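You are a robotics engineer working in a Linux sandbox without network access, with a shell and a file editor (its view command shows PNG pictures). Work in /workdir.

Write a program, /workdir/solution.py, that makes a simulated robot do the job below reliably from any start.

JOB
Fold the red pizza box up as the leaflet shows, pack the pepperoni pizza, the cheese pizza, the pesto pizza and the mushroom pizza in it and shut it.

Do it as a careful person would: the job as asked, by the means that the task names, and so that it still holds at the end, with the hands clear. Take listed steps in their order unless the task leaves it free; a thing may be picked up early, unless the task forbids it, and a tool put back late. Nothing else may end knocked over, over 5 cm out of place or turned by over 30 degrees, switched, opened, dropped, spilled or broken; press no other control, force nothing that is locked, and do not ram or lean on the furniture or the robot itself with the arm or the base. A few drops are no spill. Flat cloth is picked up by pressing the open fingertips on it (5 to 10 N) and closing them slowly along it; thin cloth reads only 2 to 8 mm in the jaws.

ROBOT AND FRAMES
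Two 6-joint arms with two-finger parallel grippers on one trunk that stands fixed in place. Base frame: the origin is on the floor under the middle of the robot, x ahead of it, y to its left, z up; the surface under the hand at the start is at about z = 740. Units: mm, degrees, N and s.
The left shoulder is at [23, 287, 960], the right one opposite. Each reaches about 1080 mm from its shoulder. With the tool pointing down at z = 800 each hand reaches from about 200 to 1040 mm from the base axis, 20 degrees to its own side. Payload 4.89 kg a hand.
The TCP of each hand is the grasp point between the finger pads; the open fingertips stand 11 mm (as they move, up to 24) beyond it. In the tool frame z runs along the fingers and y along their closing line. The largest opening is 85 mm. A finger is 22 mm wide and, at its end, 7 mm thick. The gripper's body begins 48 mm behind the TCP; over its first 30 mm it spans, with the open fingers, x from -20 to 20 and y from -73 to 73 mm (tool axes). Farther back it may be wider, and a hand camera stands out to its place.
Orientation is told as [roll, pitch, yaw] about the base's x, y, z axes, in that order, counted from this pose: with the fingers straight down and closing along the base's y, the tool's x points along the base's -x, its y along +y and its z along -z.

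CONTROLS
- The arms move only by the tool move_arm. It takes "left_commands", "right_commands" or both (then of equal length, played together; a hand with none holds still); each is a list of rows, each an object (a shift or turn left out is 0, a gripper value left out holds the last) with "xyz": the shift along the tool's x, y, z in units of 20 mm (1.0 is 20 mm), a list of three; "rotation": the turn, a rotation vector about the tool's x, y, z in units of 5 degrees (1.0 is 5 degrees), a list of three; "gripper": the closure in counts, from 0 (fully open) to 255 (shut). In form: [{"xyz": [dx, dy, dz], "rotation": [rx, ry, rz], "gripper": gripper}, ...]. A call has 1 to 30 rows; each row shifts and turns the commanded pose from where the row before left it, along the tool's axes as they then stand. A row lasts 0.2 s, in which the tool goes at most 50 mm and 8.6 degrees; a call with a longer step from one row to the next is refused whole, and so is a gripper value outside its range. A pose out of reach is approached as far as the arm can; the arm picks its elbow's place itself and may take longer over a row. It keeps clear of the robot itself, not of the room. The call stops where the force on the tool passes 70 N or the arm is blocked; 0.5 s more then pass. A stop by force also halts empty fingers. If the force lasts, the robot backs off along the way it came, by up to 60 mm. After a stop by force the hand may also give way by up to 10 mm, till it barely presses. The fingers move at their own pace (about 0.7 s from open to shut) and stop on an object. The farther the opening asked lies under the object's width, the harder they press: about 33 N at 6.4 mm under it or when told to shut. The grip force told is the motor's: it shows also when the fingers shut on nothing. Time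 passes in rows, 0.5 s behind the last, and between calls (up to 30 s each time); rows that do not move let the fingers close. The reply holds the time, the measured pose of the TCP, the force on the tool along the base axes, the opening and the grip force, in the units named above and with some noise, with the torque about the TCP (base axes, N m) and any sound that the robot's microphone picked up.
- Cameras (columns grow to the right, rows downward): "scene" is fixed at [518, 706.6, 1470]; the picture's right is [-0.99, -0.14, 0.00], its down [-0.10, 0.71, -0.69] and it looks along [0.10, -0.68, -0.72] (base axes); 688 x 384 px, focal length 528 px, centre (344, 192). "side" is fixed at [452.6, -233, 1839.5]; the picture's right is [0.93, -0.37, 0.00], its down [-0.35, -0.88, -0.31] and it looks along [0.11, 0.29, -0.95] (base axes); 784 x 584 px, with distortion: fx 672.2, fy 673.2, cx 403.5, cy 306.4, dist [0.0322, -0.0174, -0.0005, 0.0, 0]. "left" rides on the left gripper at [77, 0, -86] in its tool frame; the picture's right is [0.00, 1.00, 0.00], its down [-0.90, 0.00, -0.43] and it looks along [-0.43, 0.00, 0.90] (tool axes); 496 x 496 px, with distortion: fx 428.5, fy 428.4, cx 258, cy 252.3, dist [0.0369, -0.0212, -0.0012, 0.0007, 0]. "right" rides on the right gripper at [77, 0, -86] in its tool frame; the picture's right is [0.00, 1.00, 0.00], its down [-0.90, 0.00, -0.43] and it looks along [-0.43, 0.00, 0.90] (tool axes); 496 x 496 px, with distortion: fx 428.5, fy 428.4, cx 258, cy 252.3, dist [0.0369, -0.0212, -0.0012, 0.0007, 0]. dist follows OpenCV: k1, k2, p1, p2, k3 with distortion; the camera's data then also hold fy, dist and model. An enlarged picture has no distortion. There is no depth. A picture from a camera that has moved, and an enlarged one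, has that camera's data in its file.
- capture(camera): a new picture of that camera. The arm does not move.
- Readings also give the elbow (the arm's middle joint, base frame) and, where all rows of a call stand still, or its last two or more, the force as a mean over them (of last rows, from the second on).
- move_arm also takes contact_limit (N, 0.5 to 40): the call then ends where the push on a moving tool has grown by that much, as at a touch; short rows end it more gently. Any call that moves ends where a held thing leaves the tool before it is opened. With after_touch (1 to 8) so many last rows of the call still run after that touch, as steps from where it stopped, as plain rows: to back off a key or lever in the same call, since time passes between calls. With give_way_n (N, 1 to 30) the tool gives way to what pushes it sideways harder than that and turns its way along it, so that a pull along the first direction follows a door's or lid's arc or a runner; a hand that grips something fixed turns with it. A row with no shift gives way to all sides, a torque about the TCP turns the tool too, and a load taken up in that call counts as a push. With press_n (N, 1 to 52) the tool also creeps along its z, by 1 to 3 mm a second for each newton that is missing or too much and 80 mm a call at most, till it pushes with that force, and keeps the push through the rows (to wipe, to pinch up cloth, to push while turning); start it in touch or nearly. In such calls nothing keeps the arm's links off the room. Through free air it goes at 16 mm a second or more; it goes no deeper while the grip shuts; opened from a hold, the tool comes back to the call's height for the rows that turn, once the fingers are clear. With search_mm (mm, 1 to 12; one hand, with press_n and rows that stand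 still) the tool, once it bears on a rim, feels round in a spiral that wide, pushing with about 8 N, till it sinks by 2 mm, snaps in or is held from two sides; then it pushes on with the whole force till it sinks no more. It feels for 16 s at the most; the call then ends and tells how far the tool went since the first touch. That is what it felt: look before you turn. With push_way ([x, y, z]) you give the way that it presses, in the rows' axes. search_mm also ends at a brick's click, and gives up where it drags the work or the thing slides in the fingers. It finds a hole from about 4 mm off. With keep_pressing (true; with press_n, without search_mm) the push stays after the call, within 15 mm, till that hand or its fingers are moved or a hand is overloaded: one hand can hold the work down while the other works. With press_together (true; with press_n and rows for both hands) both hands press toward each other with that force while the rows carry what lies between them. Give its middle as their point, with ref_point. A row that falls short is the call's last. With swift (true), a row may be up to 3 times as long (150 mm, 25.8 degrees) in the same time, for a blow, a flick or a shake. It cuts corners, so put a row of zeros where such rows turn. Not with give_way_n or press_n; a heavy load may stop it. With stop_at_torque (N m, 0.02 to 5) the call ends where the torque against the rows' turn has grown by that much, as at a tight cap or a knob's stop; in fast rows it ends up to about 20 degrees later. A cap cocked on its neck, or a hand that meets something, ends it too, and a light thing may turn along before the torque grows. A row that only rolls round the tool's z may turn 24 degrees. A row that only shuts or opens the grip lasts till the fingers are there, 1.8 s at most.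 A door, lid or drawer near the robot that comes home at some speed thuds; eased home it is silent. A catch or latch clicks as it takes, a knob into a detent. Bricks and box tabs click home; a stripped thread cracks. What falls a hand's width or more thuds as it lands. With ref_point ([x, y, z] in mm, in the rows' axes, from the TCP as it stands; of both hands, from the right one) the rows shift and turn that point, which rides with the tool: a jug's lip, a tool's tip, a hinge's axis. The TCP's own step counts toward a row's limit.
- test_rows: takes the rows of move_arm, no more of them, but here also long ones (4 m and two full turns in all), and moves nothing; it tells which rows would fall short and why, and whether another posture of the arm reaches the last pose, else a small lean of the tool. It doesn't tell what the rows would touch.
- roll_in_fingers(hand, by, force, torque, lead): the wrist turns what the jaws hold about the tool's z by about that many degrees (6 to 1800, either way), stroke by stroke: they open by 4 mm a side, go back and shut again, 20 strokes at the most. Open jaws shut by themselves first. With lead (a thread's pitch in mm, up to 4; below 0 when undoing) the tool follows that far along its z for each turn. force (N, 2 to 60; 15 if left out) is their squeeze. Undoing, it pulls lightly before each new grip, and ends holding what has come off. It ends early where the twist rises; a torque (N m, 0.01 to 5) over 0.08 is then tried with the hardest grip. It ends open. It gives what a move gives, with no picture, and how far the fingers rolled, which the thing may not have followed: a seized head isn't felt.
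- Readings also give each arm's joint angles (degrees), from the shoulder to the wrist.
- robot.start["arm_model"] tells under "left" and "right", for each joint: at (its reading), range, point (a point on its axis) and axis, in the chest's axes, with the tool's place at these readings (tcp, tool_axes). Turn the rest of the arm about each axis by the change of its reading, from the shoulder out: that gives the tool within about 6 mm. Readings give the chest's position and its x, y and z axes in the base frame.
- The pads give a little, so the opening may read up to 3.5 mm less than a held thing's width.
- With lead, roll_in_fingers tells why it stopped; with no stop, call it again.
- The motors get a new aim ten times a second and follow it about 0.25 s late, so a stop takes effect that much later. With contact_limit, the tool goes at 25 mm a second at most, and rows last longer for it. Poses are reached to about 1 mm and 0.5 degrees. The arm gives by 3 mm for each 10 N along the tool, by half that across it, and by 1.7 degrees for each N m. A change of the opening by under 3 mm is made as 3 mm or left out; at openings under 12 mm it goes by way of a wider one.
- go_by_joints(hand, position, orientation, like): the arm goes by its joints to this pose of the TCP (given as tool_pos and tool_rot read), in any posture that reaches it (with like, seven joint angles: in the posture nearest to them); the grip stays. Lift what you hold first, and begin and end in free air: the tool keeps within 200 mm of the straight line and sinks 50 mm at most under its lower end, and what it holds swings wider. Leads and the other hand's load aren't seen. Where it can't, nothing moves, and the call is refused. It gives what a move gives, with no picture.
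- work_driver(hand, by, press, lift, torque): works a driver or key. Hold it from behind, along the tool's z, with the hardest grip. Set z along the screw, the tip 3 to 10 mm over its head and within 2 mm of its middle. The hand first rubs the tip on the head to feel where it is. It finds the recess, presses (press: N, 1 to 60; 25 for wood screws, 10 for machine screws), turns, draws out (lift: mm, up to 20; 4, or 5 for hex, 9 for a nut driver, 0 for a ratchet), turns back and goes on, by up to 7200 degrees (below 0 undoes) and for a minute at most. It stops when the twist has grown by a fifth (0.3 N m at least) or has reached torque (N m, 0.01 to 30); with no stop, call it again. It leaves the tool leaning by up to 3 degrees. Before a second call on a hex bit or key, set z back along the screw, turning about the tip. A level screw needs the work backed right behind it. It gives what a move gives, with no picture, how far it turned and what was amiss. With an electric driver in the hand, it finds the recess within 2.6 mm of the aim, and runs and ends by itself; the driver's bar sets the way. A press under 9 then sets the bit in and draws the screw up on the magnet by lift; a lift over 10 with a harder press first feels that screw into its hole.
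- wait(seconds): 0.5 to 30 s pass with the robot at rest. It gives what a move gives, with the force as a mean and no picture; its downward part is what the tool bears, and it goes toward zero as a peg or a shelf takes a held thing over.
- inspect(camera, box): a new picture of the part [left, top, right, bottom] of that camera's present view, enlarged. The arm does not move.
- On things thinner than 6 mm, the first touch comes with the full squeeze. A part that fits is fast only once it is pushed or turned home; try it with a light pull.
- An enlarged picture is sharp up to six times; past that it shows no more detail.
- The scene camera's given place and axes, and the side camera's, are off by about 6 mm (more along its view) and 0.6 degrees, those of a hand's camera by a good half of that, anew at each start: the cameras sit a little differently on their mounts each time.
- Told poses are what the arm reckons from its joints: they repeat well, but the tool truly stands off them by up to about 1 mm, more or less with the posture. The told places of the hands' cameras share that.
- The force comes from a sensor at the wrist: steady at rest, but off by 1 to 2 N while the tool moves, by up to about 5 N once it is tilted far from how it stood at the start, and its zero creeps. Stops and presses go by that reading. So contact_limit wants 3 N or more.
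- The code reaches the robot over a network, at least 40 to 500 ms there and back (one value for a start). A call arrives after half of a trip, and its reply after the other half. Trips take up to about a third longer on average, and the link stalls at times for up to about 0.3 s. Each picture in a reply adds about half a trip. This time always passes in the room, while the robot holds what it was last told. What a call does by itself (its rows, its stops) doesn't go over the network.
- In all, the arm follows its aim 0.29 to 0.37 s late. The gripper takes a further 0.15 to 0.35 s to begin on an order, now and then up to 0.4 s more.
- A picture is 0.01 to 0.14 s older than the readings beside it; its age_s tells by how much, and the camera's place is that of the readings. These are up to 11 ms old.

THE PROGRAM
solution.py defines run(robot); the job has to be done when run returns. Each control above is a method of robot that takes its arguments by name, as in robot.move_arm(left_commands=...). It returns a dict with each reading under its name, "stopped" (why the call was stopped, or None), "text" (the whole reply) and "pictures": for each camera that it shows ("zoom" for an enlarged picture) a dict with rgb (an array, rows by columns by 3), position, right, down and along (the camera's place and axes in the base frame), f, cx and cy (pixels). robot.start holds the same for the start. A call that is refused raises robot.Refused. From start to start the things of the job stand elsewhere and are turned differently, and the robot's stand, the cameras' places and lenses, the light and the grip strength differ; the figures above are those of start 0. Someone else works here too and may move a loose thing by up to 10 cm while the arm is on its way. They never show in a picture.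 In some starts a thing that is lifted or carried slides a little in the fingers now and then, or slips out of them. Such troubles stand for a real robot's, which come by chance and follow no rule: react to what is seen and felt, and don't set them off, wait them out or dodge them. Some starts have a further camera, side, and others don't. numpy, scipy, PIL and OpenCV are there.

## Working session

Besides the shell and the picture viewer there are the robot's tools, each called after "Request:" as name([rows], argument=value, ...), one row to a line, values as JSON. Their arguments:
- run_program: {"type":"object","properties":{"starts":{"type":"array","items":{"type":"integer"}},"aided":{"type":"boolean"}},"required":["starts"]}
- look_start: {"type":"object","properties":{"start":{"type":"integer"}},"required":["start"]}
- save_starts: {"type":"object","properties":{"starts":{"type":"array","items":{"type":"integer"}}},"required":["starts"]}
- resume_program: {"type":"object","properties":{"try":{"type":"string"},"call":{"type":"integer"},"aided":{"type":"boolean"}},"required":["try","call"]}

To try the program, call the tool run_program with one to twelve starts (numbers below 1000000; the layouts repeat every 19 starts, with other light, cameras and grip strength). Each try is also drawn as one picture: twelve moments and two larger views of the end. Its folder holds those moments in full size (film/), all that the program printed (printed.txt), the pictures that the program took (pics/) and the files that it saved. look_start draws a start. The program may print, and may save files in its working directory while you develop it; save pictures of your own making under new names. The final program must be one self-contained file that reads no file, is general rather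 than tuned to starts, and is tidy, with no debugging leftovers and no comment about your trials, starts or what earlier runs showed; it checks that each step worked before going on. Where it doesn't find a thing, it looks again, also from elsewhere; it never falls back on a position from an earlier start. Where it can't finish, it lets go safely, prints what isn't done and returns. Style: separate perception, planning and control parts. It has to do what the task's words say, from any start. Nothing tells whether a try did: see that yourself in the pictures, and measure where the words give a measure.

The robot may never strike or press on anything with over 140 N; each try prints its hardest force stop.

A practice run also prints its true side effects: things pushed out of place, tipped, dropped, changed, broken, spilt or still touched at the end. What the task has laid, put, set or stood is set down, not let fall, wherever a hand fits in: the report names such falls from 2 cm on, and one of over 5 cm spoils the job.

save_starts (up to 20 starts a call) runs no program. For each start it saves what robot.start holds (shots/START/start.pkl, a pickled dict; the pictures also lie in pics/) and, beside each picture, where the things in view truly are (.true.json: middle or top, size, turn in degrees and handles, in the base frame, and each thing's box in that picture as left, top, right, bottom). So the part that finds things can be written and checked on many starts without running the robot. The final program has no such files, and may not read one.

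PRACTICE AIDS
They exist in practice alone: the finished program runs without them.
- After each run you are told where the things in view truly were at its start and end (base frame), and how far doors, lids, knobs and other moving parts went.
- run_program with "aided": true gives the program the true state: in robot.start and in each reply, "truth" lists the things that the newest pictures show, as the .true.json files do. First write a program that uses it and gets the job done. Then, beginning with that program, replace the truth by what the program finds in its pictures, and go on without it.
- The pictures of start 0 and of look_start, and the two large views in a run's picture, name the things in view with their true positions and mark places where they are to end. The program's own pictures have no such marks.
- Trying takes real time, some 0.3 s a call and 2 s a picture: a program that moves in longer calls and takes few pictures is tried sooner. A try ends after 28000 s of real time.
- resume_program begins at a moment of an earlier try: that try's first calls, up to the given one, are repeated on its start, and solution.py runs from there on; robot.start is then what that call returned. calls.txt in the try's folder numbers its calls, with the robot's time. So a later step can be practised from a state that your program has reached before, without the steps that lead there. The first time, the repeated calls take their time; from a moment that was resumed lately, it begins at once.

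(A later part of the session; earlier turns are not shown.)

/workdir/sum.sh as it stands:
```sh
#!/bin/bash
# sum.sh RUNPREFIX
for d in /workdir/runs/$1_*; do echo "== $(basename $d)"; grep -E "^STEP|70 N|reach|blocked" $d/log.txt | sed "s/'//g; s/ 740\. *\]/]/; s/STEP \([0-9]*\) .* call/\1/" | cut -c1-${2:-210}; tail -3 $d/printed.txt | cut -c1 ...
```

```bash
cd /workdir && sed -n 1,290p src/60_job.py
```

```text
# ======================================================================================
# The job
# ======================================================================================

TRIES = 3
TABLE_HEIGHT = 740.0
SIDES = {"right side": 1, "left side": -1}
WINGS = {"left wing": -1, "right wing": 1}
EAR_FLARE = -10.0       # how the ears stand once their side has been bent over
PIN_FORCE, LIGHT_PIN_FORCE = 48.0, 30.0


class Job:
    """The steps of the leaflet, each followed by a look or a feel whether it worked."""

    def __init__(self, robot):
        self.arms = Arms(robot)
        self.seats = {hand: np.zeros(6) for hand in HANDS}
        self.table = TABLE_HEIGHT
        self.box = None
        self.views = []         # the views of the last look at the box
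        self.pizzas = {}        # where each pizza was last seen or held
        self.pins = {}          # the hands that press on the box, and the y at which they do

    @property
    def frame(self):
        return self.box.frame

    # ---- looking ----------------------------------------------------------------------

    def view(self, hand, pose=None):
        if pose is not None:
            self.arms.move(hand, [pose])
        return View(self.arms.picture(hand), self.seats[hand])

    def park(self, hand):
        self.arms.move(hand, [PARKED[hand]])

    def survey(self):
        """Finds the flat blank and charts the table around it."""
        views = []
        for spots in SURVEYS:
            self.arms.move_together({hand: [view_from(hand, vec(*spot, self.table), 600.0, tilt=10.0)]
                                     for hand, spot in zip(HANDS, spots)})
            views += [self.view(hand) for hand in HANDS]
            chart = TableMap(views, self.table)
            self.box, seen = chart.find_blank()
            if seen > 0.75:
                return chart
        raise Trouble("the flat box is not to be seen")

    def learn_seat(self, hand):
        """Fits the flat blank and the seat of the hand's camera to views from all round."""
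        views = [self.view(hand, view_from(hand, self.frame.to_base((0, y, 0)), distance, yaw, tilt))
                 for y, distance, yaw, tilt in SEAT_VIEWS]
        fit = fit_box(views, rough_fit(views[2:3], self.box), learn_seat=True)
        if min(fit.support) < 25 or sum(fit.support) < 400:
            return False
        self.box, self.seats[hand] = fit.box, fit.seat
        return True

    def look(self, hand, y, creases=(), distance=380.0, tilt=15.0):
        """Brings the box's place and the bends of these creases up to date."""
        views = []
        for shift, yaw, more in ((0, 0, 0), (30, -25, -15), (-20, 25, 10)):
            target = self.frame.to_base((0, y + OWN_SIDE[hand] * shift, 0))
            views.append(self.view(hand, view_from(hand, target, distance, self.frame.yaw + yaw, tilt + more)))
            fit = fit_box(views, rough_fit(views, self.box, creases), creases)
            if min(fit.support) > 40 and fit.spread[:3].max() < 0.6:
                self.box, self.views = fit.box, views
                return
        raise Trouble("the box is not to be made out")

    def looks_bent(self, crease, unbent):
        """Whether the last look shows the crease as it is noted rather than at unbent."""
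        other = Box(self.frame, {**self.box.bends, crease: unbent})
        return agreement(self.views, self.box) >= agreement(self.views, other)

    # ---- pinning ----------------------------------------------------------------------

    def pin(self, hand, y, force):
        """Presses the box's floor onto the table with the hand's shut fingers."""
        arms = self.arms
        arms.move(hand, [pin_pose(self.frame, hand, y, height) for height in (200, 50, 9)])
        arms.zero_force(hand)
        self.pins[hand] = y
        if not arms.touch(hand, pin_pose(self.frame, hand, y, -5), 4.0):
            raise Trouble("the box's floor was not felt")
        arms.bear(hand, force * Z)

    def unpin(self, hand):
        self.arms.unload(hand)
        y = self.pins.pop(hand)
        self.arms.move(hand, [pin_pose(self.frame, hand, y, height) for height in (25, 70, 200)])
        self.park(hand)

    # ---- laying the blank ready -------------------------------------------------------

    def lay_ready(self):
        """Slides the blank to lie across the table with its lid to the left."""
        for _ in range(TRIES + 2):
            chart = self.survey()
            self.park("right")
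            if self.learn_seat("left") and self.slide(plan_slide(chart, self.box)):
                self.park("left")
                if self.learn_seat("right"):
                    self.park("right")
                    if self.learn_seat("left") and abs(wrap(self.frame.yaw)) < 6.0:
                        return
        raise Trouble("the flat box could not be laid ready")

    def slide(self, route):
        """Leads the caged blank along route, unless it no longer lies where it was seen."""
        arms, start, grip = self.arms, self.frame, plan_cage(route)

        def go(frames, out, up, **options):
            arms.move_together({hand: [cage_pose(frame, hand, grip, out, up) for frame in frames]
                                for hand in HANDS}, **options)

        for hand in HANDS:
            arms.move(hand, [within_reach(hand, cage_pose(start, hand, grip, 1, 200)),
                             cage_pose(start, hand, grip, 1, 60)])
        fit = fit_box([self.view("left")], self.box)
        in_place = fit.support[0] > 15 and np.linalg.norm(fit.box.frame.origin - start.origin) < 6.0
        if in_place:
            go([start], 1, 12)
            for hand in HANDS:
                arms.touch(hand, cage_pose(start, hand, grip, 1, -8))
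            go([start], 0, 0, step=4.0)
            go(route, 0, 0, step=8.0)
            self.box = Box(route[-1])
            go([self.frame], 0.5, 4, step=4.0, settle=0)
        go([self.frame], 0.5, 150)
        return in_place

    # ---- folding ----------------------------------------------------------------------

    def lift(self, hand, lift, thrust, angle):
        """Raises a flat panel by its edge; returns the load that the finger bore at the end."""
        arms = self.arms
        arms.move(hand, [lift.beside(6, 90), lift.beside(6, 6)])
        arms.zero_force(hand)
        arms.touch(hand, lift.beside(6, -4))
        arms.move(hand, [arms.against(hand, lift.raised(0), 6.0 * lift.push_back(0) + Z)])
        felt = arms.force(hand) @ lift.push_back(0) > 2.0
        lift.edge = lift.edge + (lift.gap(arms.point(hand, lift.corner)) if felt else -3.0) * lift.outward
        arms.move(hand, [arms.against(hand, lift.raised(a), thrust * lift.push_back(a) + (a == 0) * Z)
                         for a in (0, 0, 0, *sweep(0, angle, 4.0))])
        loaded = arms.force(hand)
        arms.move(hand, [lift.left_off(angle)])
        return np.linalg.norm(loaded - arms.force(hand))

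    def fold_sides(self):
        arms = self.arms
        self.pin("right", -28, PIN_FORCE)
        self.look("left", 90)
        for name, s in SIDES.items():
            for attempt in range(TRIES + 1):
                flat = self.box.bends.get(name, 0.0) < 14.0
                if flat and self.lift("left", side_lift(self.frame, s), 16.0 + 3.0 * attempt, 55) < 3.5:
                    self.look("left", 90, [side for side in SIDES if side in self.box.bends or side == name])
                    continue
                beside = [self.frame.place((s * 128, 45, z), DOWN, fingertip(s * FINGER_HALF)) for z in (55, 2)]
                arms.move("left", beside + [side_pose(self.frame, s, a) for a in sweep(16, 156, 6)])
                arms.wait(8.0)
                arms.move("left", [side_pose(self.frame, s, a) for a in sweep(156, 70, 8)]
                          + [self.frame.place((s * 120, 45, 100), DOWN)])
                ears = [name.replace("side", ear) for ear in ("back ear", "front ear")]
                self.box.bends.update({name: 87.0, **dict.fromkeys(ears, EAR_FLARE)})
                self.look("left", 90, [side for side in SIDES if side in self.box.bends])
                if self.box.bends[name] > 75.0:
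                    break
            else:
                raise Trouble("the %s does not stay up" % name)

    def fold_ears(self, hand, end):
        """Bends both ears at one end in so far that they spring back to square."""
        todo = {side.replace("side", "back ear" if end > 0 else "front ear"): s for side, s in SIDES.items()}
        for _ in range(TRIES):
            for name, s in todo.items():
                self.arms.move(hand, [ear_pose(self.frame, s, end, -40, height) for height in (100, 14)]
                               + [ear_pose(self.frame, s, end, a) for a in sweep(-40, 153, 8)])
                self.arms.wait(8.0)
                self.arms.move(hand, [ear_pose(self.frame, s, end, a) for a in sweep(153, 75, 10)]
                               + [ear_pose(self.frame, s, end, 75, 100)])
                self.box.bends[name] = 90.0
            self.look(hand, 85 * end, list(SIDES))
            todo = {name: s for name, s in todo.items() if not self.looks_bent(name, EAR_FLARE)}
            if not todo:
                return
        raise Trouble("an ear does not stay in")

    def fold_back_ears(self):
        self.arms.bear("right", LIGHT_PIN_FORCE * Z)
        self.fold_ears("left", 1)

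    def fold_front_ears(self):
        self.unpin("right")
        self.look("left", 60, list(SIDES))
        self.pin("left", 28, LIGHT_PIN_FORCE)
        self.look("right", -85, list(SIDES))
        self.fold_ears("right", -1)

    def roll_front_wall(self):
        arms = self.arms
        for s in SIDES.values():
            arms.move("right", [side_pose(self.frame, s, a, -45, up) for a, up in
                                ((60, 80), (60, 0), (80, 0), (93, 0), (93, 0), (93, 0), (60, 0), (60, 80))])
        arms.bear("left", PIN_FORCE * Z)
        for attempt in range(TRIES + 1):
            if self.box.bends.get("front wall", 0.0) < 13.0:
                self.lift("right", front_lift(self.frame), 12.0 + 2.0 * attempt, 55)
                self.arms.move("right", [front_pose(self.frame, -180, 150, 30.0)], settle=0)
                self.box.bends["front wall"] = 20.0
                self.look("right", -110, ["front wall", *SIDES], tilt=0.0)
                if self.box.bends["front wall"] < 13.0:
                    continue
            arms.move("right", [front_pose(self.frame, -180, z, 30.0) for z in (100, 10)]
                      + front_roll_path(self.frame))
            arms.wait(5.0)
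            arms.move("right", [front_pose(self.frame, y, z, 10.0) for y, z in ((-35, 40), (-45, 70), (-60, 110))])
            self.box.bends.update({"front wall": 52.0, "wall top": 56.0, "inner wall": 34.0})
            self.look("right", -85, ["front wall", *SIDES])
            if self.box.bends["front wall"] > 40.0:
                return
        raise Trouble("the front wall does not stay up")

    def lock_front_wall(self):
        """Pinches the wall's halves together over the ears and presses its tabs home."""
        arms, frame = self.arms, self.frame
        arms.bear("left", LIGHT_PIN_FORCE * Z)
        arms.clicks = 0
        for _ in range(TRIES):
            arms.move("right", [wall_pinch_pose(frame, -125, z, 70, 25) for z in (100, 28)])
            arms.move("right", [wall_pinch_pose(frame, y, z, 70, 25, step=6.0) for y, z in ((-105, 30), (-88, 33))])
            arms.move("right", [wall_pinch_pose(frame, -88, 34, w, 25) for w in (62, 54, 46, 40, 37)])
            arms.move("right", wall_gather_path(frame))
            for z, opening, asked in ((7, 25, 25), (8, 19, 17), (9.5, 15, 11), (11, 11, SHUT), (12, 9.7, SHUT),
                                      (9, 9.7, SHUT)):
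                arms.move("right", [wall_pinch_pose(frame, -87.5, z, opening, asked=asked)], settle=4)
            arms.grip("right", 30.0)
            arms.nudge("right", 90.0 * Z, 40.0)
            for x in (0, -45, 45):
                self.press_wall_top(x)
                if arms.clicks >= 2:
                    self.box.bends.update(dict.fromkeys(["front wall", "wall top", "inner wall", *SIDES], 90.0))
                    return
        raise Trouble("the front wall's tabs did not click home")

    def press_wall_top(self, x):
        above, top = (self.frame.place((x, -81.5, z), DOWN, opening=SHUT) for z in (70, 43.5))
        self.arms.move("right", [above, top._replace(pos=top.pos + 7 * Z)])
        self.arms.move("right", [self.arms.against("right", top, force * Z) for force in range(4, 29, 4)])
        self.arms.move("right", [top._replace(step=6.0), above])

    def look_at_lid(self, creases=()):
        self.look("left", 140, ["back wall", "lid", *SIDES, *creases], 450.0)
        return self.box.bends["back wall"] + self.box.bends["lid"]

    def raise_back_wall(self):
        """Creases the back wall by the lid, which is left standing out at a slope."""
        arms = self.arms
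        self.park("right")
        self.unpin("left")
        self.look("right", 0, list(SIDES), 420.0)
        self.pin("right", 60, PIN_FORCE)
        slope = self.look_at_lid()
        for attempt in range(2 * TRIES):
            if slope < 8.0:
                self.lift("left", back_lift(self.frame), min(12.0 + 2.0 * attempt, 16.0), 54)
                arms.move("left", [self.frame.place((-150, 170, 200), DOWN)])
                self.box.bends["back wall"] = 20.0
            else:
                arms.move("left", [lid_carry_pose(self.frame, r, a) for r, a in ((300, 50), (280, 20), (260, 5), (215, 5))])
                arms.move("left", [lid_carry_pose(self.frame, 215, a) for a in (*sweep(5, 84, 6), 88, 92, 96, 100)])
                arms.wait(6.0)
                arms.move("left", [lid_carry_pose(self.frame, 215, a) for a in sweep(100, 36, 8)]
                          + [lid_carry_pose(self.frame, 280, 36), lid_carry_pose(self.frame, 330, 55)])
                self.box.bends["back wall"] = 42.0
            slope = self.look_at_lid()
            if slope > 34.0:
                arms.bear("right", LIGHT_PIN_FORCE * Z)
                return
        raise Trouble("the back wall does not stay up")

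    def behind_lid(self, x):
        return self.frame.place((x, 330, 260), turn(X, -45) @ DOWN)

    def fold_wing(self, name, s):
        """Rolls the wing up between the fingers, then squeezes it over onto the lid."""
```

```bash
cd /workdir && sed -n 290,540p src/60_job.py
```

```text
        """Rolls the wing up between the fingers, then squeezes it over onto the lid."""
        arms = self.arms
        slope = self.look_at_lid([wing for wing in WINGS if wing in self.box.bends])
        for _ in range(TRIES + 1):
            frame, bend = self.frame, self.box.bends.get(name, 0.0)
            arms.move("left", [self.behind_lid(100 * s)], settle=0)
            if bend < 35.0:
                arms.move("left", [wing_pinch_pose(frame, s, slope, 0, 70, up) for up in (230, 124)])
                arms.move("left", [wing_pinch_pose(frame, s, slope, 0)], settle=6)
                if arms.opening("left") > 1.0:
                    arms.move("left", [wing_pinch_pose(frame, s, slope, a) for a in sweep(0, 100, 7)])
                    arms.wait(3.0)
                    arms.move("left", [wing_pinch_pose(frame, s, slope, a) for a in sweep(100, 58, 7)])
                    bend = 56.0
                arms.move("left", [wing_pinch_pose(frame, s, slope, bend, 24)], settle=4)
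                arms.move("left", [wing_pinch_pose(frame, s, slope, bend, 24, 170),
                                   wing_pinch_pose(frame, s, slope, bend, 24, 190, 60)])
            else:
                def astride(out, height, roll, opening, up=128.0, raised=0.0):
                    return wing_straddle_pose(frame, s, slope + raised, out, height, roll, opening, up)

                def backing(roll, opening):
                    return astride(-WING_STRADDLE, -SKIN, roll, opening, raised=5.0)

                arms.move("left", [astride(30, -20, 40, 72, 190), astride(30, -20, 40, 72),
                                   astride(-WING_STRADDLE, -20, 40, 72)])
                arms.move("left", [backing(40, 72)])
                arms.move("left", wing_squeeze_path(frame, s, slope + 5.0))
                for opening in (21, 16):
                    arms.move("left", [backing(90, opening)], settle=4)
                arms.wait(8.0)
                arms.move("left", [backing(90, opening) for opening in (20, 30, 40, 50, 50, 50)]
                          + [astride(-WING_STRADDLE, -10, 90, 66), astride(40, -10, 90, 66),
                             astride(40, -10, 90, 66, 200)])
                bend = 92.0
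            arms.move("left", [self.behind_lid(100 * s)], settle=0)
            self.box.bends[name] = bend
            slope = self.look_at_lid([wing for wing in WINGS if wing in self.box.bends])
            if self.box.bends[name] > 80.0:
                return
        raise Trouble("the %s does not stay in" % name)

    def fold_wings(self):
        for name, s in WINGS.items():
            self.fold_wing(name, s)

    def fold_flap(self):
        """Creases the flap just enough to go in, so that it stays springy."""
        arms = self.arms
        for _ in range(TRIES):
            frame, slope = self.frame, self.box.bends["back wall"] + self.box.bends["lid"]
            arms.move("left", [self.behind_lid(0)] + [flap_pinch_pose(frame, slope, 0, 70, r) for r in (50, 9)])
            arms.move("left", [flap_pinch_pose(frame, slope, 0)], settle=6)
            if arms.opening("left") > 1.0:
                arms.move("left", [flap_pinch_pose(frame, slope, a) for a in sweep(0, 100, 7)])
                arms.wait(3.0)
                arms.move("left", [flap_pinch_pose(frame, slope, a, raised=0.3 * (100 - a)) for a in sweep(100, 56, 7)]
                          + [flap_pinch_pose(frame, slope, 56, raised=5)])
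                self.box.bends["flap"] = 56.0
            bend = self.box.bends.get("flap", 0.0)
            arms.move("left", [flap_pinch_pose(frame, slope, bend, 30, raised=bend / 11)], settle=4)
            arms.move("left", [flap_pinch_pose(frame, slope, bend, 30, 80, raised=bend / 11)])
            self.look_at_lid(["flap", *WINGS])
            if self.box.bends["flap"] > 35.0:
                return
        raise Trouble("the lid's flap does not stay bent")

    # ---- packing ----------------------------------------------------------------------

    def sight_pizzas(self, spot, distance, span):
        """Looks straight down on a spot and notes the pizzas that lie round it."""
        level = vec(*spot[:2], self.table + TRAY_FLOOR + PIZZA_HEIGHT)
        view = self.view("right", view_from("right", level, distance, tilt=25.0))
        found = find_pizzas(view, level, span)
        self.pizzas.update(found)
        return view, found

    def find_pizza(self, name):
        """A close view of the named pizza and the middle of its top."""
        spots = [self.frame.to_base((x, y, 0)) for x, y in PIZZA_SEARCH]
        for spot in spots + [None]:
            if name in self.pizzas:
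                view, found = self.sight_pizzas(self.pizzas.pop(name), 260.0, 130.0)
                if name in found:
                    return view, found[name]
            if spot is not None:
                self.sight_pizzas(spot, 520.0, 280.0)
        raise Trouble("the %s pizza is not to be seen" % name)

    def in_box(self, top):
        return np.abs(self.frame.to_local(top)[:2]).max() < 62.0

    def pick(self, view, top):
        """Takes the pizza by its rim; tells whether it is in the fingers."""
        arms = self.arms
        yaw = plan_grip(view, top, self.frame.yaw + 45.0)
        arms.move("right", [pizza_pose(top, yaw, above, PICK_OPENING) for above in (70.0, 20.0)])
        if not arms.touch("right", pizza_pose(top, yaw), 5.0, 4.0):
            arms.grip("right", 56.0)
            arms.grip("right", HOLD_OPENING)
            if self.holds_pizza():
                return yaw
        arms.grip("right", PICK_OPENING)
        arms.move("right", [pizza_pose(top, yaw, 70.0)])
        return None

    def holds_pizza(self):
        return abs(self.arms.opening("right") - PIZZA_WIDTH) < 2.0 and self.arms.squeeze("right") > 5.0

    def set_down(self, top, yaw):
        """Lowers the held pizza until it rests with its top at about top, and leaves it."""
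        arms = self.arms
        arms.move("right", [pizza_pose(top, yaw, 15.0, step=10.0)])
        for _ in range(TRIES):
            arms.touch("right", pizza_pose(top, yaw, -2.5))
            if arms.pose("right").pos[2] < pizza_pose(top, yaw, 2.0).pos[2]:
                break
        arms.grip("right", FREE_OPENING)
        arms.move("right", [pizza_pose(top, yaw, 70.0, step=15.0)])

    def pack_pizza(self, name):
        for _ in range(TRIES + 3):
            self.look("right", 20, [], 420.0)
            place = self.frame.to_base((*PLACES[name], CARD + PIZZA_HEIGHT))
            view, top = self.find_pizza(name)
            if np.linalg.norm((top - place)[:2]) < 8.0:
                return
            floor = CARD if self.in_box(top) else 0.0 if on_bare_table(view, top) else TRAY_FLOOR
            top = vec(*top[:2], self.table + floor + PIZZA_HEIGHT)
            yaw = self.pick(view, top)
            if yaw is None:
                continue
            for pose in carry_path(self.frame, top, yaw, place):
                self.arms.move("right", [pose], settle=0)
                self.pizzas[name] = pose.pos
                if not self.holds_pizza():
                    self.arms.nudge("right", 70.0 * Z, 20.0)
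                    break
            else:
                self.set_down(place, self.frame.yaw + 45.0)
        raise Trouble("the %s pizza could not be packed" % name)

    def pack(self):
        self.park("left")
        self.unpin("right")
        for name in PLACES:
            self.pack_pizza(name)
        _, found = self.sight_pizzas(self.frame.origin, 260.0, 130.0)
        for name in PLACES:
            if name not in found or not self.in_box(found[name]):
                self.pack_pizza(name)

    # ---- shutting ---------------------------------------------------------------------

    def swing_lid_over(self):
        """The right hand holds the front wall down while the left one pushes the lid over."""
        arms, frame = self.arms, self.frame
        arms.move("right", [front_hold_pose(frame, y, z) for y, z in ((-130, 160), (-110, 110), (-87.8, 52))])
        arms.zero_force("right")
        if not arms.touch("right", front_hold_pose(frame, -87.8, 35), 4.0):
            raise Trouble("the front wall was not felt")
        arms.bear("right", 12.0 * Z)
        behind = lid_push_pose(frame, 30, 148)
        arms.move("left", [self.behind_lid(0), behind._replace(pos=behind.pos + frame.axes @ vec(0, 70, 40)), behind]
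                  + [lid_push_pose(frame, a, np.interp(a, (95, 145), (148, 85))) for a in sweep(30, 150, 5)])
        arms.unload("right")

    def tuck_flap(self):
        """The right hand takes the lid over and tucks its flap in; the left one backs the box."""
        arms, frame = self.arms, self.frame
        arms.move("right", [front_hold_pose(frame, -135, 110), front_hold_pose(frame, -125, 170)]
                  + [lid_press_pose(frame, gap, 128, 85, off=off) for gap, off in ((30, 50), (30, 5), (24, 0))])
        arms.move("left", [lid_push_pose(frame, 150, 85, 30), back_stop_pose(frame, 110, 80),
                           back_stop_pose(frame, 100, 33)])
        arms.move("right", [lid_press_pose(frame, gap, 128, 85) for gap in (19, 14)])
        arms.move("left", [back_stop_pose(frame, 88.3, 33)], step=5.0)
        arms.move("right", [lid_press_pose(frame, 14, 128, opening, 5) for opening in (75, 66, 58, 58, 58)]
                  + [flap_tuck_pose(frame, 14, 56)])
        arms.move("right", [flap_tuck_pose(frame, 14, a, 0.13 * (a - 56)) for a in sweep(56, 100, 5)])
        arms.move("right", [flap_tuck_pose(frame, gap, 100, 6.0) for gap in sweep(14, 8, 1)])
        arms.move("left", [back_stop_pose(frame, 92, 33)], step=2.0)
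        arms.move("right", [flap_tuck_pose(frame, 8, 100), flap_tuck_pose(frame, 8, 85),
                            lid_press_pose(frame, 8, 135, 64, 0)])

    def press_lid_home(self):
        arms, frame = self.arms, self.frame
        for gap in (5, 2, 0, -1):
            arms.move("right", [lid_press_pose(frame, gap, 135, 64, -6)])
        arms.wait(3.0)
        arms.move("right", [lid_press_pose(frame, 0, 135, 64, -6, off) for off in (10, 120)])
        arms.move("left", [back_stop_pose(frame, 100, 33), back_stop_pose(frame, 150, 150)])
        self.park("left")

    def shut(self):
        for _ in range(TRIES):
            self.look("right", 20, [], 420.0)
            self.swing_lid_over()
            self.tuck_flap()
            self.press_lid_home()
            self.box.bends.update(dict.fromkeys(["back wall", "lid", "flap", *WINGS], 90.0))
            self.arms.wait(5.0)
            self.look("right", 0, ["lid"], 380.0, -20.0)
            if self.box.bends["lid"] > 86.0:
                return
        raise Trouble("the lid does not stay shut")

    def steps(self):
        return [("laying the box ready", self.lay_ready),
                ("folding the sides", self.fold_sides),
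                ("folding the back ears", self.fold_back_ears),
                ("folding the front ears", self.fold_front_ears),
                ("rolling the front wall", self.roll_front_wall),
                ("locking the front wall", self.lock_front_wall),
                ("raising the back wall", self.raise_back_wall),
                ("folding the lid's wings", self.fold_wings),
                ("folding the lid's flap", self.fold_flap),
                ("packing the pizzas", self.pack),
                ("shutting the lid", self.shut)]

    def let_go(self):
        """Leaves the work as it stands and takes both hands clear."""
        for hand in HANDS:
            try:
                if hand in self.pins:
                    self.unpin(hand)
                pose = self.arms.aim[hand]
                clear = Pose(vec(*pose.pos[:2], max(pose.pos[2], self.table + 300.0)), pose.rot)
                self.arms.move(hand, [within_reach(hand, clear)], step=20.0)
            except (Trouble, self.arms.robot.Refused) as trouble:
                print("The %s hand could not be taken clear: %s." % (hand, trouble))


def run(robot):
    job = Job(robot)
    steps = job.steps()
    for index, (_, step) in enumerate(steps):
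        try:
            step()
        except (Trouble, robot.Refused) as trouble:
            print("Not done: %s; %s." % (", ".join(name for name, _ in steps[index:]), trouble))
            break
    else:
        print("The box is folded, packed and shut.")
    job.let_go()
```

```bash
cd /workdir && ./sum.sh 055 160; for s in 1 2 5; do echo; echo "=== $s"; tail -14 runs/055_start$s/log.txt | cut -c1-260; done
```

```text
== 055_start1
0 0 t 0.0 [525.  74.] -30.5 {}
1 53 t 110.8 [538.2 129. ] 0.0 {}
2 82 t 208.2 [539.4 129.4] -0.3 {rs: 86, rbe: -11, rfe: -11, ls: 87, lbe: -13, lfe: -13}
3 95 t 259.7 [539.6 129.4] -0.3 {rs: 82, rbe: 88, rfe: -11, ls: 83, lbe: 90, lfe: -13}
4 119 t 341.6 [539.4 129.4] -0.5 {rs: 82, rbe: 87, rfe: 90, ls: 84, lbe: 90, lfe: 90}
5 156 t 460.3 [539.2 129.8] -0.7 {rs: 86, rbe: 87, rfe: 88, fw: 52, wt: 57, ls: 87, lbe: 90, iw: 32, lfe: 88}
6 174 t 503.6 [538.6 131.4] -0.3 {rs: 90, rbe: 87, rfe: 90, fw: 89, wt: 94, ls: 90, lbe: 90, iw: 85, lfe: 90}
   # stopped in row 4 (left hand): the force on the tool passed its limit at 70 N (the readings are from after the stop); the commanded pose is now the measured
Not done: raising the back wall, folding the lid's wings, folding the lid's flap, packing the pizzas, shutting the lid; the arm was stopped (stopped in row 4 (left hand): the force on the tool passed its limit at 70 N (the readings are from after the stop); the commanded pose is now the measured one
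== 055_start2
0 0 t 0.0 [474.8 -30.6] -50.9 {}
   # stopped in row 7 (right hand): the force on the tool passed its limit at 70 N (the readings are from after the stop); the commanded pose is now the measure
Not done: laying the box ready, folding the sides, folding the back ears, folding the front ears, rolling the front wall, locking the front wall, raising the back wall, folding the lid's wings, folding the lid's flap, packing the pizzas, shutting the lid; the arm was stopped (stopped in row 7 (right
== 055_start3
0 0 t 0.0 [708.2  79.7] -15.1 {}
1 53 t 100.2 [602.6  40.6] -0.3 {}
2 83 t 193.8 [603.6  41. ] -0.2 {ls: 87, lbe: -13, lfe: -13, rs: 86, rfe: -10, rbe: -10}
3 96 t 243.1 [603.4  40.6] -0.3 {ls: 83, lbe: 90, lfe: -13, rs: 82, rfe: -10, rbe: 88}
4 118 t 316.1 [603.4  40.6] -0.3 {ls: 84, lbe: 90, lfe: 89, rs: 82, rfe: 89, rbe: 88}
5 143 t 398.4 [603.6  40.4] -0.3 {ls: 87, lbe: 90, lfe: 88, fw: 52, wt: 57, iw: 31, rs: 86, rfe: 87, rbe: 88}
6 162 t 438.3 [603.6  43.2] -0.3 {ls: 89, lbe: 90, lfe: 90, fw: 89, wt: 93, iw: 86, rs: 89, rfe: 90, rbe: 88}
7 202 t 549.7 [602.4  41.8] -1.2 {ls: 89, lbe: 90, lfe: 90, bw: 42, fw: 89, wt: 92, iw: 86, rs: 89, rfe: 90, rbe: 88}
8 250 t 674.2 [603.4  41.4] -1.0 {ls: 89, lbe: 90, lfe: 90, bw: 42, fw: 89, lw: 154, wt: 92, iw: 87, lid: -1, rs: 89, rfe: 90, rbe: 88, rw: 156}
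9 259 t 696.6 [603.   41.2] -1.4 {ls: 89, lbe: 90, lfe: 90, bw: 41, fw: 89, lw: 92, wt: 92, iw: 87, rs: 89, rfe: 90, rbe: 88, rw: 93, flap: 55}
Not done: packing the pizzas, shutting the lid; the mushroom pizza could not be packed.
== 055_start4
0 0 t 0.0 [659.   79.6] -84.4 {}
1 54 t 108.6 [602.8  40.6] -0.8 {}
2 83 t 200.2 [603.4  40.6] -0.3 {lfe: -13, ls: 87, lbe: -13, rfe: -8, rs: 85, rbe: -8}
3 96 t 249.2 [604.4  40.2] -1.2 {lfe: -13, ls: 82, lbe: 91, rfe: -8, rs: 80, rbe: 89}
4 119 t 323.7 [603.6  40.4] -1.0 {lfe: 90, ls: 83, lbe: 91, rfe: 88, rs: 81, rbe: 89}
Not done: rolling the front wall, locking the front wall, raising the back wall, folding the lid's wings, folding the lid's flap, packing the pizzas, shutting the lid; the box is not to be made out.
== 055_start5
0 0 t 0.0 [416.8 112.7] -33.2 {}
   # stopped in row 10 (right hand): the force on the tool passed its limit at 70 N (the readings are from after the stop); the commanded pose is now the measur
Not done: laying the box ready, folding the sides, folding the back ears, folding the front ears, rolling the front wall, locking the front wall, raising the back wall, folding the lid's wings, folding the lid's flap, packing the pizzas, shutting the lid; the arm was stopped (stopped in row 10 (righ
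== 055_start6
0 0 t 0.0 [708.   99.3] 45.7 {}
1 53 t 109.3 [602.8  40.2] 0.7 {}
2 83 t 206.8 [603.8  40.2] 0.7 {lbe: -15, ls: 87, lfe: -15, rbe: -8, rs: 85, rfe: -8}
3 96 t 258.5 [603.2  40.2] 0.7 {lbe: 89, ls: 83, lfe: -15, rbe: 89, rs: 81, rfe: -8}
4 118 t 333.7 [602.8  40.2] 0.7 {lbe: 88, ls: 84, lfe: 90, rbe: 89, rs: 81, rfe: 89}
Not done: rolling the front wall, locking the front wall, raising the back wall, folding the lid's wings, folding the lid's flap, packing the pizzas, shutting the lid; the box is not to be made out.
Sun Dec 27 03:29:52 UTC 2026

=== 1
   172 press_wall_top r [  2.8 -79.5  49.4] [-0.  -0.7  0.6] 0.0  box [-2.3 -3.1] 0.2
   # heard: click, click
   173 press_wall_top r [  2.2 -78.3  42.5] [-3.1 -0.9 35.4] 0.0 {'rs': 90, 'wt': 94, 'ls': 90, 'iw': 85} box [-2.3 -3.1] 0.2
   174 press_wall_top r [  3.1 -78.7  68.7] [-0.  -1.1  0.6] 0.0  box [-2.5 -3.3] 0.3
STEP 6 raising the back wall call 174 t 503.6 [538.6 131.4 740. ] -0.3 {'rs': 90, 'rbe': 87, 'rfe': 90, 'fw': 89, 'wt': 94, 'ls': 90, 'lbe': 90, 'iw': 85, 'lfe': 90}
 FIT look err [ 0.3 -0.7] -0.2 {'rs': (92.6, 89.7), 'ls': (95.2, 89.7)} sp [0.4 0.1 0.1 0.6 0.7] [148] 
   # stopped in row 8 (right hand): the force on the tool changed by as much as was asked; the commanded pose now lies on the row's line, as far along as the tool got
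   182 touch r [ 0.3 67.5  9. ] [-0.   0.2  0.8] 0.0  box [-0.3  0.7] 0.2
 FIT look err [-0.6  1.3] -0.2 {'bw': (2.5, 0.4), 'lid': (-3.0, None), 'rs': (92.8, 89.7), 'ls': (95.4, 89.7)} sp [0.3 0.2 0.1 1.5 1.9 0.6 0.7] [160] 
   188 lift l [-127.   184.7    6.2] [ 0.2  3.6 -0. ] 0.0  box [ 0.6 -1.3] 0.2
   # stopped in row 7 (left hand): the force on the tool changed by as much as was asked; the commanded pose now lies on the row's line, as far along as the tool got
   189 touch l [-126.5  185.2    0.5] [-0.7  0.2  0.4] 0.0  box [ 0.6 -1.3] 0.2
   # stopped in row 4 (left hand): the force on the tool passed its limit at 70 N (the readings are from after the stop); the commanded pose is now the measured one
   190 lift l [-120.9  183.3    0.3] [-0.3 -0.5  1. ] 0.0  box [ 1.  -1.1] 0.1

=== 2
STEP 0 laying the box ready call 0 t 0.0 [474.8 -30.6 740. ] -50.9 {}
 FIT learn_seat err [0.6 1.3] -0.0  sp [0.1 0.1 0. ] [96, 154, 211, 136, 120, 178] [ 4.2 -4.8 -1.1  0.3 -0.1  0.4]
   17 slide l [-124.7  150.7   58.4] [0.8 0.2 0.8] 0.0  box [-0.6 -1.4] -0.0
   18 slide r [ 103.5 -153.3   58.4] [-0.2  0.7  0.2] 0.0  box [-0.6 -1.3] 0.0
 FIT slide err [0.6 1.9] 0.2  sp [0.3 0.2 0.1] [39] 
   20 slide l [-124.5  150.4   10.2] [0.4 0.6 0.4] 0.0 r [ 103.6 -153.3   10.2] [-0.   0.5  0.3] 0.0  box [-0.6 -1.3] 0.0
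   # stopped in row 10 (left hand): the force on the tool changed by as much as was asked; the commanded pose now lies on the row's line, as far along as the tool got
   21 touch l [-124.2  150.2    0. ] [ 0.8 -0.5  1.5] 0.0  box [-0.6 -1.3] 0.0
   # stopped in row 10 (right hand): the force on the tool changed by as much as was asked; the commanded pose now lies on the row's line, as far along as the tool got
   22 touch r [ 103.6 -153.     0. ] [-0.2  0.3  0.9] 0.0  box [-0.6 -1.3] 0.0
   23 slide l [-106.8  140.    -0.3] [-3.2  0.5  6.4] 0.0 r [  92.5 -142.4    0. ] [ 1.3 -4.   7. ] 0.0  box [-0.4 -1.2] -0.1
   # stopped in row 7 (right hand): the force on the tool passed its limit at 70 N (the readings are from after the stop); the commanded pose is now the measured one
   24 slide l [-105.7  138.4   -0.1] [ 0.1 -0.1  2. ] 0.0 r [  94.5 -142.7   -0.2] [-0.5  0.   1.8] 0.0  box [ 4.2 19.1] 2.8

=== 5
STEP 0 laying the box ready call 0 t 0.0 [416.8 112.7 740. ] -33.2 {}
 FIT learn_seat err [-0.1 -1. ] 0.0  sp [0.1 0.1 0. ] [119, 148, 223, 134, 129, 153] [-0.   1.   8.1  0.2 -0.4  0.1]
   17 slide l [126.6 147.1  58.4] [ 0.7 -0.1  0.5] 0.0  box [-0.   1.1] -0.0
   18 slide r [-102.6 -156.3   57.8] [ 0.   0.7 -0.1] 0.0  box [0.1 1. ] -0.0
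 FIT slide err [-0.1 -0.6] -0.2  sp [0.1 0.3 0.1] [50] 
   20 slide l [126.5 147.6   9.7] [0.6 0.1 0.3] 0.0 r [-102.3 -155.8   10. ] [0.  0.3 0. ] 0.0  box [0.1 1. ] -0.0
   # stopped in row 9 (left hand): the force on the tool changed by as much as was asked; the commanded pose now lies on the row's line, as far along as the tool got
   21 touch l [126.5 147.6   0.2] [-0.6  0.6  1.6] 0.0  box [0.1 1. ] -0.0
   # stopped in row 10 (right hand): the force on the tool changed by as much as was asked; the commanded pose now lies on the row's line, as far along as the tool got
   22 touch r [-102.6 -155.9   -0.2] [-0.1  0.1  1. ] 0.0  box [0.1 1. ] -0.0
   23 slide l [106.4 138.2   0.3] [3.  1.7 5.5] 0.0 r [ -91.8 -144.2   -0.2] [-1.8 -3.2  7. ] 0.0  box [0.1 1. ] -0.0
   # stopped in row 10 (right hand): the force on the tool passed its limit at 70 N (the readings are from after the stop); the commanded pose is now the measured one
   24 slide l [108.7 137.9   0.2] [0.1 0.9 2.1] 0.0 r [ -89.5 -142.6   -0.3] [-1.   0.1  2. ] 0.0  box [28.6 25.7] 3.9
```

```bash
cd /workdir && ls runs/055_start2 runs/055_start3 runs/055_start3/pics | head -120; tail -5 runs/055_start2/calls.txt | cut -c1-300; grep -l "70 N" runs/*/log.txt
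```

```text
runs/055_start2:
calls.txt
film
film.png
log.txt
pics
printed.txt
solution.py
state0.pkl

runs/055_start3:
calls.txt
film
film.png
log.txt
pics
printed.txt
solution.py
state0.pkl
state1.pkl
state2.pkl
state3.pkl
state4.pkl
state5.pkl
state6.pkl
state7.pkl
state8.pkl
state9.pkl

runs/055_start3/pics:
000_left.json
000_left.png
000_right.json
000_right.png
000_scene.json
000_scene.png
000_side.json
000_side.png
002_left.json
002_left.png
003_right.json
003_right.png
007_left.json
007_left.png
010_left.json
010_left.png
012_left.json
012_left.png
015_left.json
015_left.png
017_left.json
017_left.png
020_left.json
020_left.png
024_left.json
024_left.png
039_right.json
039_right.png
041_right.json
041_right.png
044_right.json
044_right.png
046_right.json
046_right.png
049_right.json
049_right.png
051_right.json
051_right.png
055_left.json
055_left.png
058_left.json
058_left.png
060_left.json
060_left.png
063_left.json
063_left.png
065_left.json
065_left.png
068_left.json
068_left.png
079_left.json
079_left.png
094_left.json
094_left.png
109_left.json
109_left.png
126_left.json
126_left.png
131_left.json
131_left.png
139_right.json
139_right.png
152_right.json
152_right.png
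168_right.json
168_right.png
179_right.json
179_right.png
181_right.json
181_right.png
208_right.json
208_right.png
216_left.json
216_left.png
226_left.json
226_left.png
236_left.json
236_left.png
242_left.json
242_left.png
248_left.json
248_left.png
260_left.json
260_left.png
272_left.json
272_left.png
274_left.json
274_left.png
286_left.json
286_left.png
22 40.1 s move_arm
23 42.5 s move_arm
24 44.4 s move_arm
25 48.3 s move_arm
26 52.3 s move_arm
runs/047_start0/log.txt
runs/055_start1/log.txt
runs/055_start2/log.txt
runs/055_start5/log.txt
```

```bash
cd /workdir && sed -n '/STEP 9/,$p' runs/055_start3/log.txt | grep -v "changed by as much" | cut -c1-170
```

```text
STEP 9 packing the pizzas call 259 t 696.6 [603.   41.2 740. ] -1.4 {'ls': 89, 'lbe': 90, 'lfe': 90, 'bw': 41, 'fw': 89, 'lw': 92, 'wt': 92, 'iw': 87, 'rs': 89, 'rfe': 90
 FIT look err [-0.9  0.6] -0.6  sp [0.1 0.1 0.1] [119] 
   270 pick r [ 205.2 -350.2   24.3] [-0.3 -0.2  0.1] 68.4  box [ 0.9 -0.6] 0.6
   271 touch r [ 205.3 -350.2    5. ] [-0.5 -0.4  0.5] 68.4  box [ 0.9 -0.6] 0.6
   272 pick r [ 205.3 -350.2    5. ] [-0.4 -0.3  0.6] 56.3  box [ 0.9 -0.6] 0.6
   273 pick r [ 205.3 -350.2    5.3] [-0.4 -0.3  0.9] 51.9  box [ 0.9 -0.6] 0.6
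   274 pack_pizza r [ 205.1 -350.4   26.8] [-0.6  0.1 -0.1] 51.9  box [ 0.9 -0.6] 0.6
   275 pack_pizza r [  29.2 -139.5   26.6] [-0.6 -0.6  0. ] 51.9  box [ 1.  -0.4] 0.4
   276 pack_pizza r [  29.6 -139.3   47.8] [-0.7 -0.2 -0.1] 51.9  box [ 1.  -0.4] 0.4
   277 pack_pizza r [30.6 34.3 47.1] [-0.3 -0.7 -0.1] 51.9  box [ 1.  -0.4] 0.4
   278 set_down r [31.1 33.8 16.9] [-0.7 -0.   0. ] 51.9  box [ 1.  -0.4] 0.4
   279 touch r [31.4 34.   3.4] [-1.  -0.4  1.4] 51.9  box [ 1.  -0.4] 0.4
   280 set_down r [31.3 34.   3.4] [-0.8 -0.3  0.4] 64.1  box [ 1.  -0.4] 0.4
   281 set_down r [30.3 32.9 72.5] [-0.7 -0.5  0.3] 64.1  box [ 1.  -0.4] 0.4
 FIT look err [-0.6  0.8] -0.6  sp [0.1 0.1 0.1] [127] 
 FIT look err [-0.7  0.8] -0.6  sp [0.2 0.1 0.1] [116] 
   290 pick r [ 158.5 -276.2   24.1] [-0.5 -0.2  0.2] 67.9  box [ 0.8 -0.7] 0.4
   291 touch r [ 158.2 -276.1    5. ] [-0.8 -0.5  0.4] 67.9  box [ 0.8 -0.7] 0.4
   292 pick r [ 158.3 -276.2    4.9] [-0.7 -0.5  0.4] 56.0  box [ 0.8 -0.7] 0.4
   293 pick r [ 158.3 -276.2    5. ] [-0.7 -0.5  0.6] 51.6  box [ 0.8 -0.7] 0.4
   294 pack_pizza r [ 158.1 -276.2   26.9] [-0.5 -0.3  0.3] 51.6  box [ 0.8 -0.7] 0.4
   295 pack_pizza r [ -32.5 -139.7   26.5] [-0.6 -0.1 -0.2] 51.6  box [ 0.8 -0.7] 0.4
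   296 pack_pizza r [ -32.5 -139.7   47.4] [-0.7 -0.6 -0.1] 51.6  box [ 0.8 -0.7] 0.4
   297 pack_pizza r [-31.8  34.   47. ] [-0.6 -0.6  0.1] 51.6  box [ 0.8 -0.7] 0.4
   298 set_down r [-31.6  34.   17. ] [-0.6 -0.3  0.2] 51.6  box [ 0.8 -0.7] 0.4
   299 touch r [-31.6  33.8   3.2] [-0.8 -0.3  1.2] 51.6  box [ 0.8 -0.7] 0.4
   300 set_down r [-31.6  33.8   3.3] [-0.6 -0.1  0.5] 64.4  box [ 0.8 -0.7] 0.4
   301 set_down r [-31.5  33.9  72.4] [-0.9 -0.3  0.2] 64.4  box [ 0.8 -0.7] 0.4
 FIT look err [-1.1  0.8] -0.6  sp [0.1 0.1 0.1] [116] 
 FIT look err [-0.7  0.9] -0.6  sp [0.1 0.1 0.1] [123] 
   310 pick r [ 133.7 -399.7   23.5] [-0.5 -0.4  0.2] 68.4  box [ 0.7 -0.9] 0.6
   311 touch r [ 133.9 -399.6    3.5] [-1.   0.   0.4] 68.4  box [ 0.7 -0.9] 0.6
   312 pick r [ 133.8 -399.6    3.5] [-0.8 -0.1  0.4] 56.3  box [ 0.7 -0.9] 0.6
   313 pick r [ 133.8 -399.6    3.5] [-0.8 -0.1  0.4] 51.3  box [ 0.7 -0.9] 0.6
   314 pack_pizza r [ 133.6 -399.6   25.9] [-0.6 -0.1  0.1] 51.3  box [ 0.7 -0.9] 0.6
   315 pack_pizza r [  29.3 -139.9   26.3] [-0.6 -0.4  0.1] 51.3  box [ 0.8 -0.7] 0.5
   316 pack_pizza r [  29.5 -139.6   47.6] [-0.8 -0.1  0.1] 51.3  box [ 0.8 -0.7] 0.5
   317 pack_pizza r [  24.9 -112.6   47.6] [-0.7 -0.8  0.5] 51.3 {'bw': 39} box [-6.6 79.7] 6.6
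   318 set_down r [  25.1 -111.9   38.7] [-11.2  -7.5  44.1] 52.5  box [-6.6 80.3] 6.7
   319 touch r [  26.5 -111.8   39.5] [-1.5 -1.4  5.3] 52.5  box [-6.6 80.7] 6.6
   320 touch r [  26.4 -112.    39.6] [-0.3 -0.6  1.3] 52.5  box [-6.6 80.7] 6.6
   321 touch r [  26.5 -112.    39.6] [-0.7  0.   0.5] 52.5  box [-6.6 80.7] 6.6
   322 set_down r [  26.4 -112.    39.6] [-0.5 -0.2  0.2] 64.1  box [-6.6 80.7] 6.6
   323 set_down r [  24.5 -113.3   72.1] [-1.1 -0.2  0.3] 64.1  box [-6.6 80.7] 6.6
 FIT look err [-1.1  0.6] -0.0  sp [0.1 0.2 0.1] [83] 
   328 pick r [  26.7 -118.2   20. ] [-0.8 -0.1  0.3] 67.9  box [ 1.  -0.7] 0.1
   329 touch r [  27.  -118.3   -0.1] [-0.9 -0.1  0.2] 67.9  box [ 1.  -0.7] 0.1
   330 pick r [  27.  -118.3   -0.2] [-0.7 -0.2  0.3] 56.0  box [ 1.  -0.7] 0.1
   331 pick r [  26.9 -118.2   -0.1] [-0.7 -0.1  0.5] 51.9  box [ 1.  -0.7] 0.1
   332 pack_pizza r [  26.7 -118.1   47.5] [-0.8 -0.4  0. ] 51.9  box [ 1.  -0.7] 0.1
   333 pack_pizza r [ 29.5 -29.1  47. ] [-0.8 -0.3  0.1] 51.9  box [ 1.  -0.7] 0.1
   334 set_down r [ 30.1 -29.1  16.2] [-0.6 -0.2  0.4] 51.9  box [ 1.  -0.7] 0.1
   335 touch r [ 30.1 -29.2   3.1] [-0.7 -0.1  0.9] 51.9  box [ 1.  -0.7] 0.1
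   336 set_down r [ 30.1 -29.2   3.1] [-0.7  0.   0.5] 64.7  box [ 1.  -0.7] 0.1
   337 set_down r [ 29.9 -29.1  72.5] [-0.8 -0.3  0.1] 64.7  box [ 1.  -0.7] 0.1
 FIT look err [-1.3  0.7] 0.1  sp [0.1 0.1 0.1] [112] 
 FIT look err [-1.   0.8] 0.1  sp [0.1 0.1 0.1] [115] 
   346 pick r [  35.7 -393.6   23.4] [-0.6 -0.2  0.3] 68.4  box [ 1.1 -0.8] -0.1
   347 touch r [  35.7 -393.3    7.4] [-0.8 -0.2  0.3] 68.4  box [ 1.1 -0.8] -0.1
   348 pick r [  35.8 -393.3    7.8] [-0.8 -0.3  0.1] 68.4  box [ 1.1 -0.8] -0.1
   349 pick r [  34.8 -394.3   74.9] [-1.1 -0.2  0.4] 68.4  box [ 1.1 -0.8] -0.1
 FIT look err [-0.8  0.7] 0.1  sp [0.1 0.1 0.1] [115] 
   354 pick r [  34.9 -394.6   24.3] [-0.5 -0.2  0.1] 68.4  box [ 0.9 -0.7] -0.2
   355 touch r [  35.  -394.4    8.3] [-0.6  0.3  1. ] 68.4  box [ 0.9 -0.7] -0.2
   356 pick r [  34.9 -394.4    8.4] [-0.7  0.1  0.9] 68.4  box [ 0.9 -0.7] -0.2
   357 pick r [  34.7 -393.3   74.7] [-1.2 -0.3  0.3] 68.4  box [ 0.9 -0.7] -0.2
 FIT look err [-0.7  0.8] 0.0  sp [0.1 0.1 0.1] [114] 
   362 pick r [  34.9 -393.4   23.7] [-0.7 -0.1  0.2] 68.4  box [ 0.9 -0.7] -0.1
   363 touch r [  35.1 -393.2    4.2] [-0.7 -0.2  0.1] 68.4  box [ 0.9 -0.7] -0.1
   364 pick r [  35.1 -393.     4.4] [-1.   0.6  0.8] 57.1  box [ 0.9 -0.7] -0.1
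   365 pick r [  34.8 -393.2    4.5] [-0.9 -0.3  0.7] 56.0  box [ 0.9 -0.7] -0.1
   366 pick r [  34.8 -393.2    4.5] [-0.9 -0.2  0.4] 68.4  box [ 0.9 -0.7] -0.1
   367 pick r [  34.8 -392.9   74.2] [-1.3 -0.   0.4] 68.4  box [ 0.9 -0.7] -0.1
 FIT look err [-1.   0.7] 0.0  sp [0.1 0.1 0.1] [112] 
   372 pick r [  35.8 -393.1   23.9] [-0.5 -0.2  0.2] 68.4  box [ 1.1 -0.7] -0.1
   373 touch r [  35.6 -393.     4. ] [-0.7 -0.3  0.3] 68.4  box [ 1.1 -0.7] -0.1
   374 pick r [  35.6 -393.     4. ] [-1.1 -0.4  0.4] 58.3  box [ 1.1 -0.7] -0.1
   375 pick r [  35.5 -392.9    4.3] [-1.5  0.2  2.9] 56.0  box [ 1.1 -0.7] -0.1
   376 pick r [  35.4 -392.9    4.4] [-1.  -0.2  0.3] 68.4  box [ 1.1 -0.7] -0.1
   377 pick r [  35.6 -392.8   73.9] [-1.2 -0.1  0.4] 68.4  box [ 1.1 -0.7] -0.1
 FIT look err [-1.2  0.6] 0.0  sp [0.1 0.1 0.1] [122] 
   382 pick r [  35.7 -393.1   22.8] [-0.5  0.   0.1] 68.4  box [ 1.3 -0.6] -0.1
   383 touch r [  35.7 -393.1    2.9] [-0.8  0.   0.5] 68.4  box [ 1.3 -0.6] -0.1
   384 pick r [  35.6 -393.     2.9] [-1.1 -0.2  0.7] 58.3  box [ 1.3 -0.6] -0.1
   385 pick r [  35.5 -392.9    3.4] [-0.8  0.1  0.5] 56.3  box [ 1.3 -0.6] -0.1
   386 pick r [  35.5 -392.9    3.4] [-0.8 -0.   0.4] 68.4  box [ 1.3 -0.6] -0.1
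   387 pick r [  35.6 -392.7   73.2] [-1.2 -0.   0.5] 68.4  box [ 1.3 -0.6] -0.1
 FIT look err [-0.9  0.7] 0.0  sp [0.1 0.1 0.1] [121] 
   392 pick r [  35.1 -393.5   22.3] [-0.5 -0.2  0.2] 68.4  box [ 1.  -0.6] -0.1
   393 touch r [  35.1 -393.3    2.6] [-0.8 -0.3  0.5] 68.4  box [ 1.  -0.6] -0.1
   394 pick r [  35.2 -393.3    2.6] [-0.6 -0.3  0.4] 56.3  box [ 1.  -0.6] -0.1
   395 pick r [  35.2 -393.6    2.8] [-0.7 -0.1  0.4] 56.0  box [ 1.  -0.6] -0.1
   396 pick r [  35.2 -393.6    2.8] [-0.7 -0.1  0.4] 68.4  box [ 1.  -0.6] -0.1
   397 pick r [  34.8 -393.4   73.1] [-1.1 -0.1  0.3] 68.4  box [ 1.  -0.6] -0.1
```

```bash
cd /workdir && ls runs/055_start3/pics | grep png | tail -32 | tr '\n' ' '; python3 - <<'E'
import glob
from PIL import Image, ImageDraw
fs=sorted(glob.glob('runs/055_start3/pics/*_right.png'))
fs=[f for f in fs if int(f.split('/')[-1][:3])>300][:16]
W=Image.new('RGB',(4*400,4*400))
for i,f in enumerate(fs):
    im=Image.open(f).convert('RGB').resize((400,400)); ImageDraw.Draw(im).text((3,3),f[-13:],fill='yellow'); W.paste(im,(i%4*400,i//4*400))
W.save('dev/m.png')
E
```

```text
272_left.png 274_left.png 286_left.png 298_left.png 307_left.png 314_right.png 316_right.png 318_right.png 332_right.png 335_right.png 337_right.png 339_right.png 353_right.png 355_right.png 357_right.png 360_right.png 376_right.png 378_right.png 391_right.png 393_right.png 395_right.png 397_right.png 403_right.png 405_right.png 412_right.png 414_right.png 422_right.png 424_right.png 433_right.png 435_right.png 443_right.png 445_right.png 
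```

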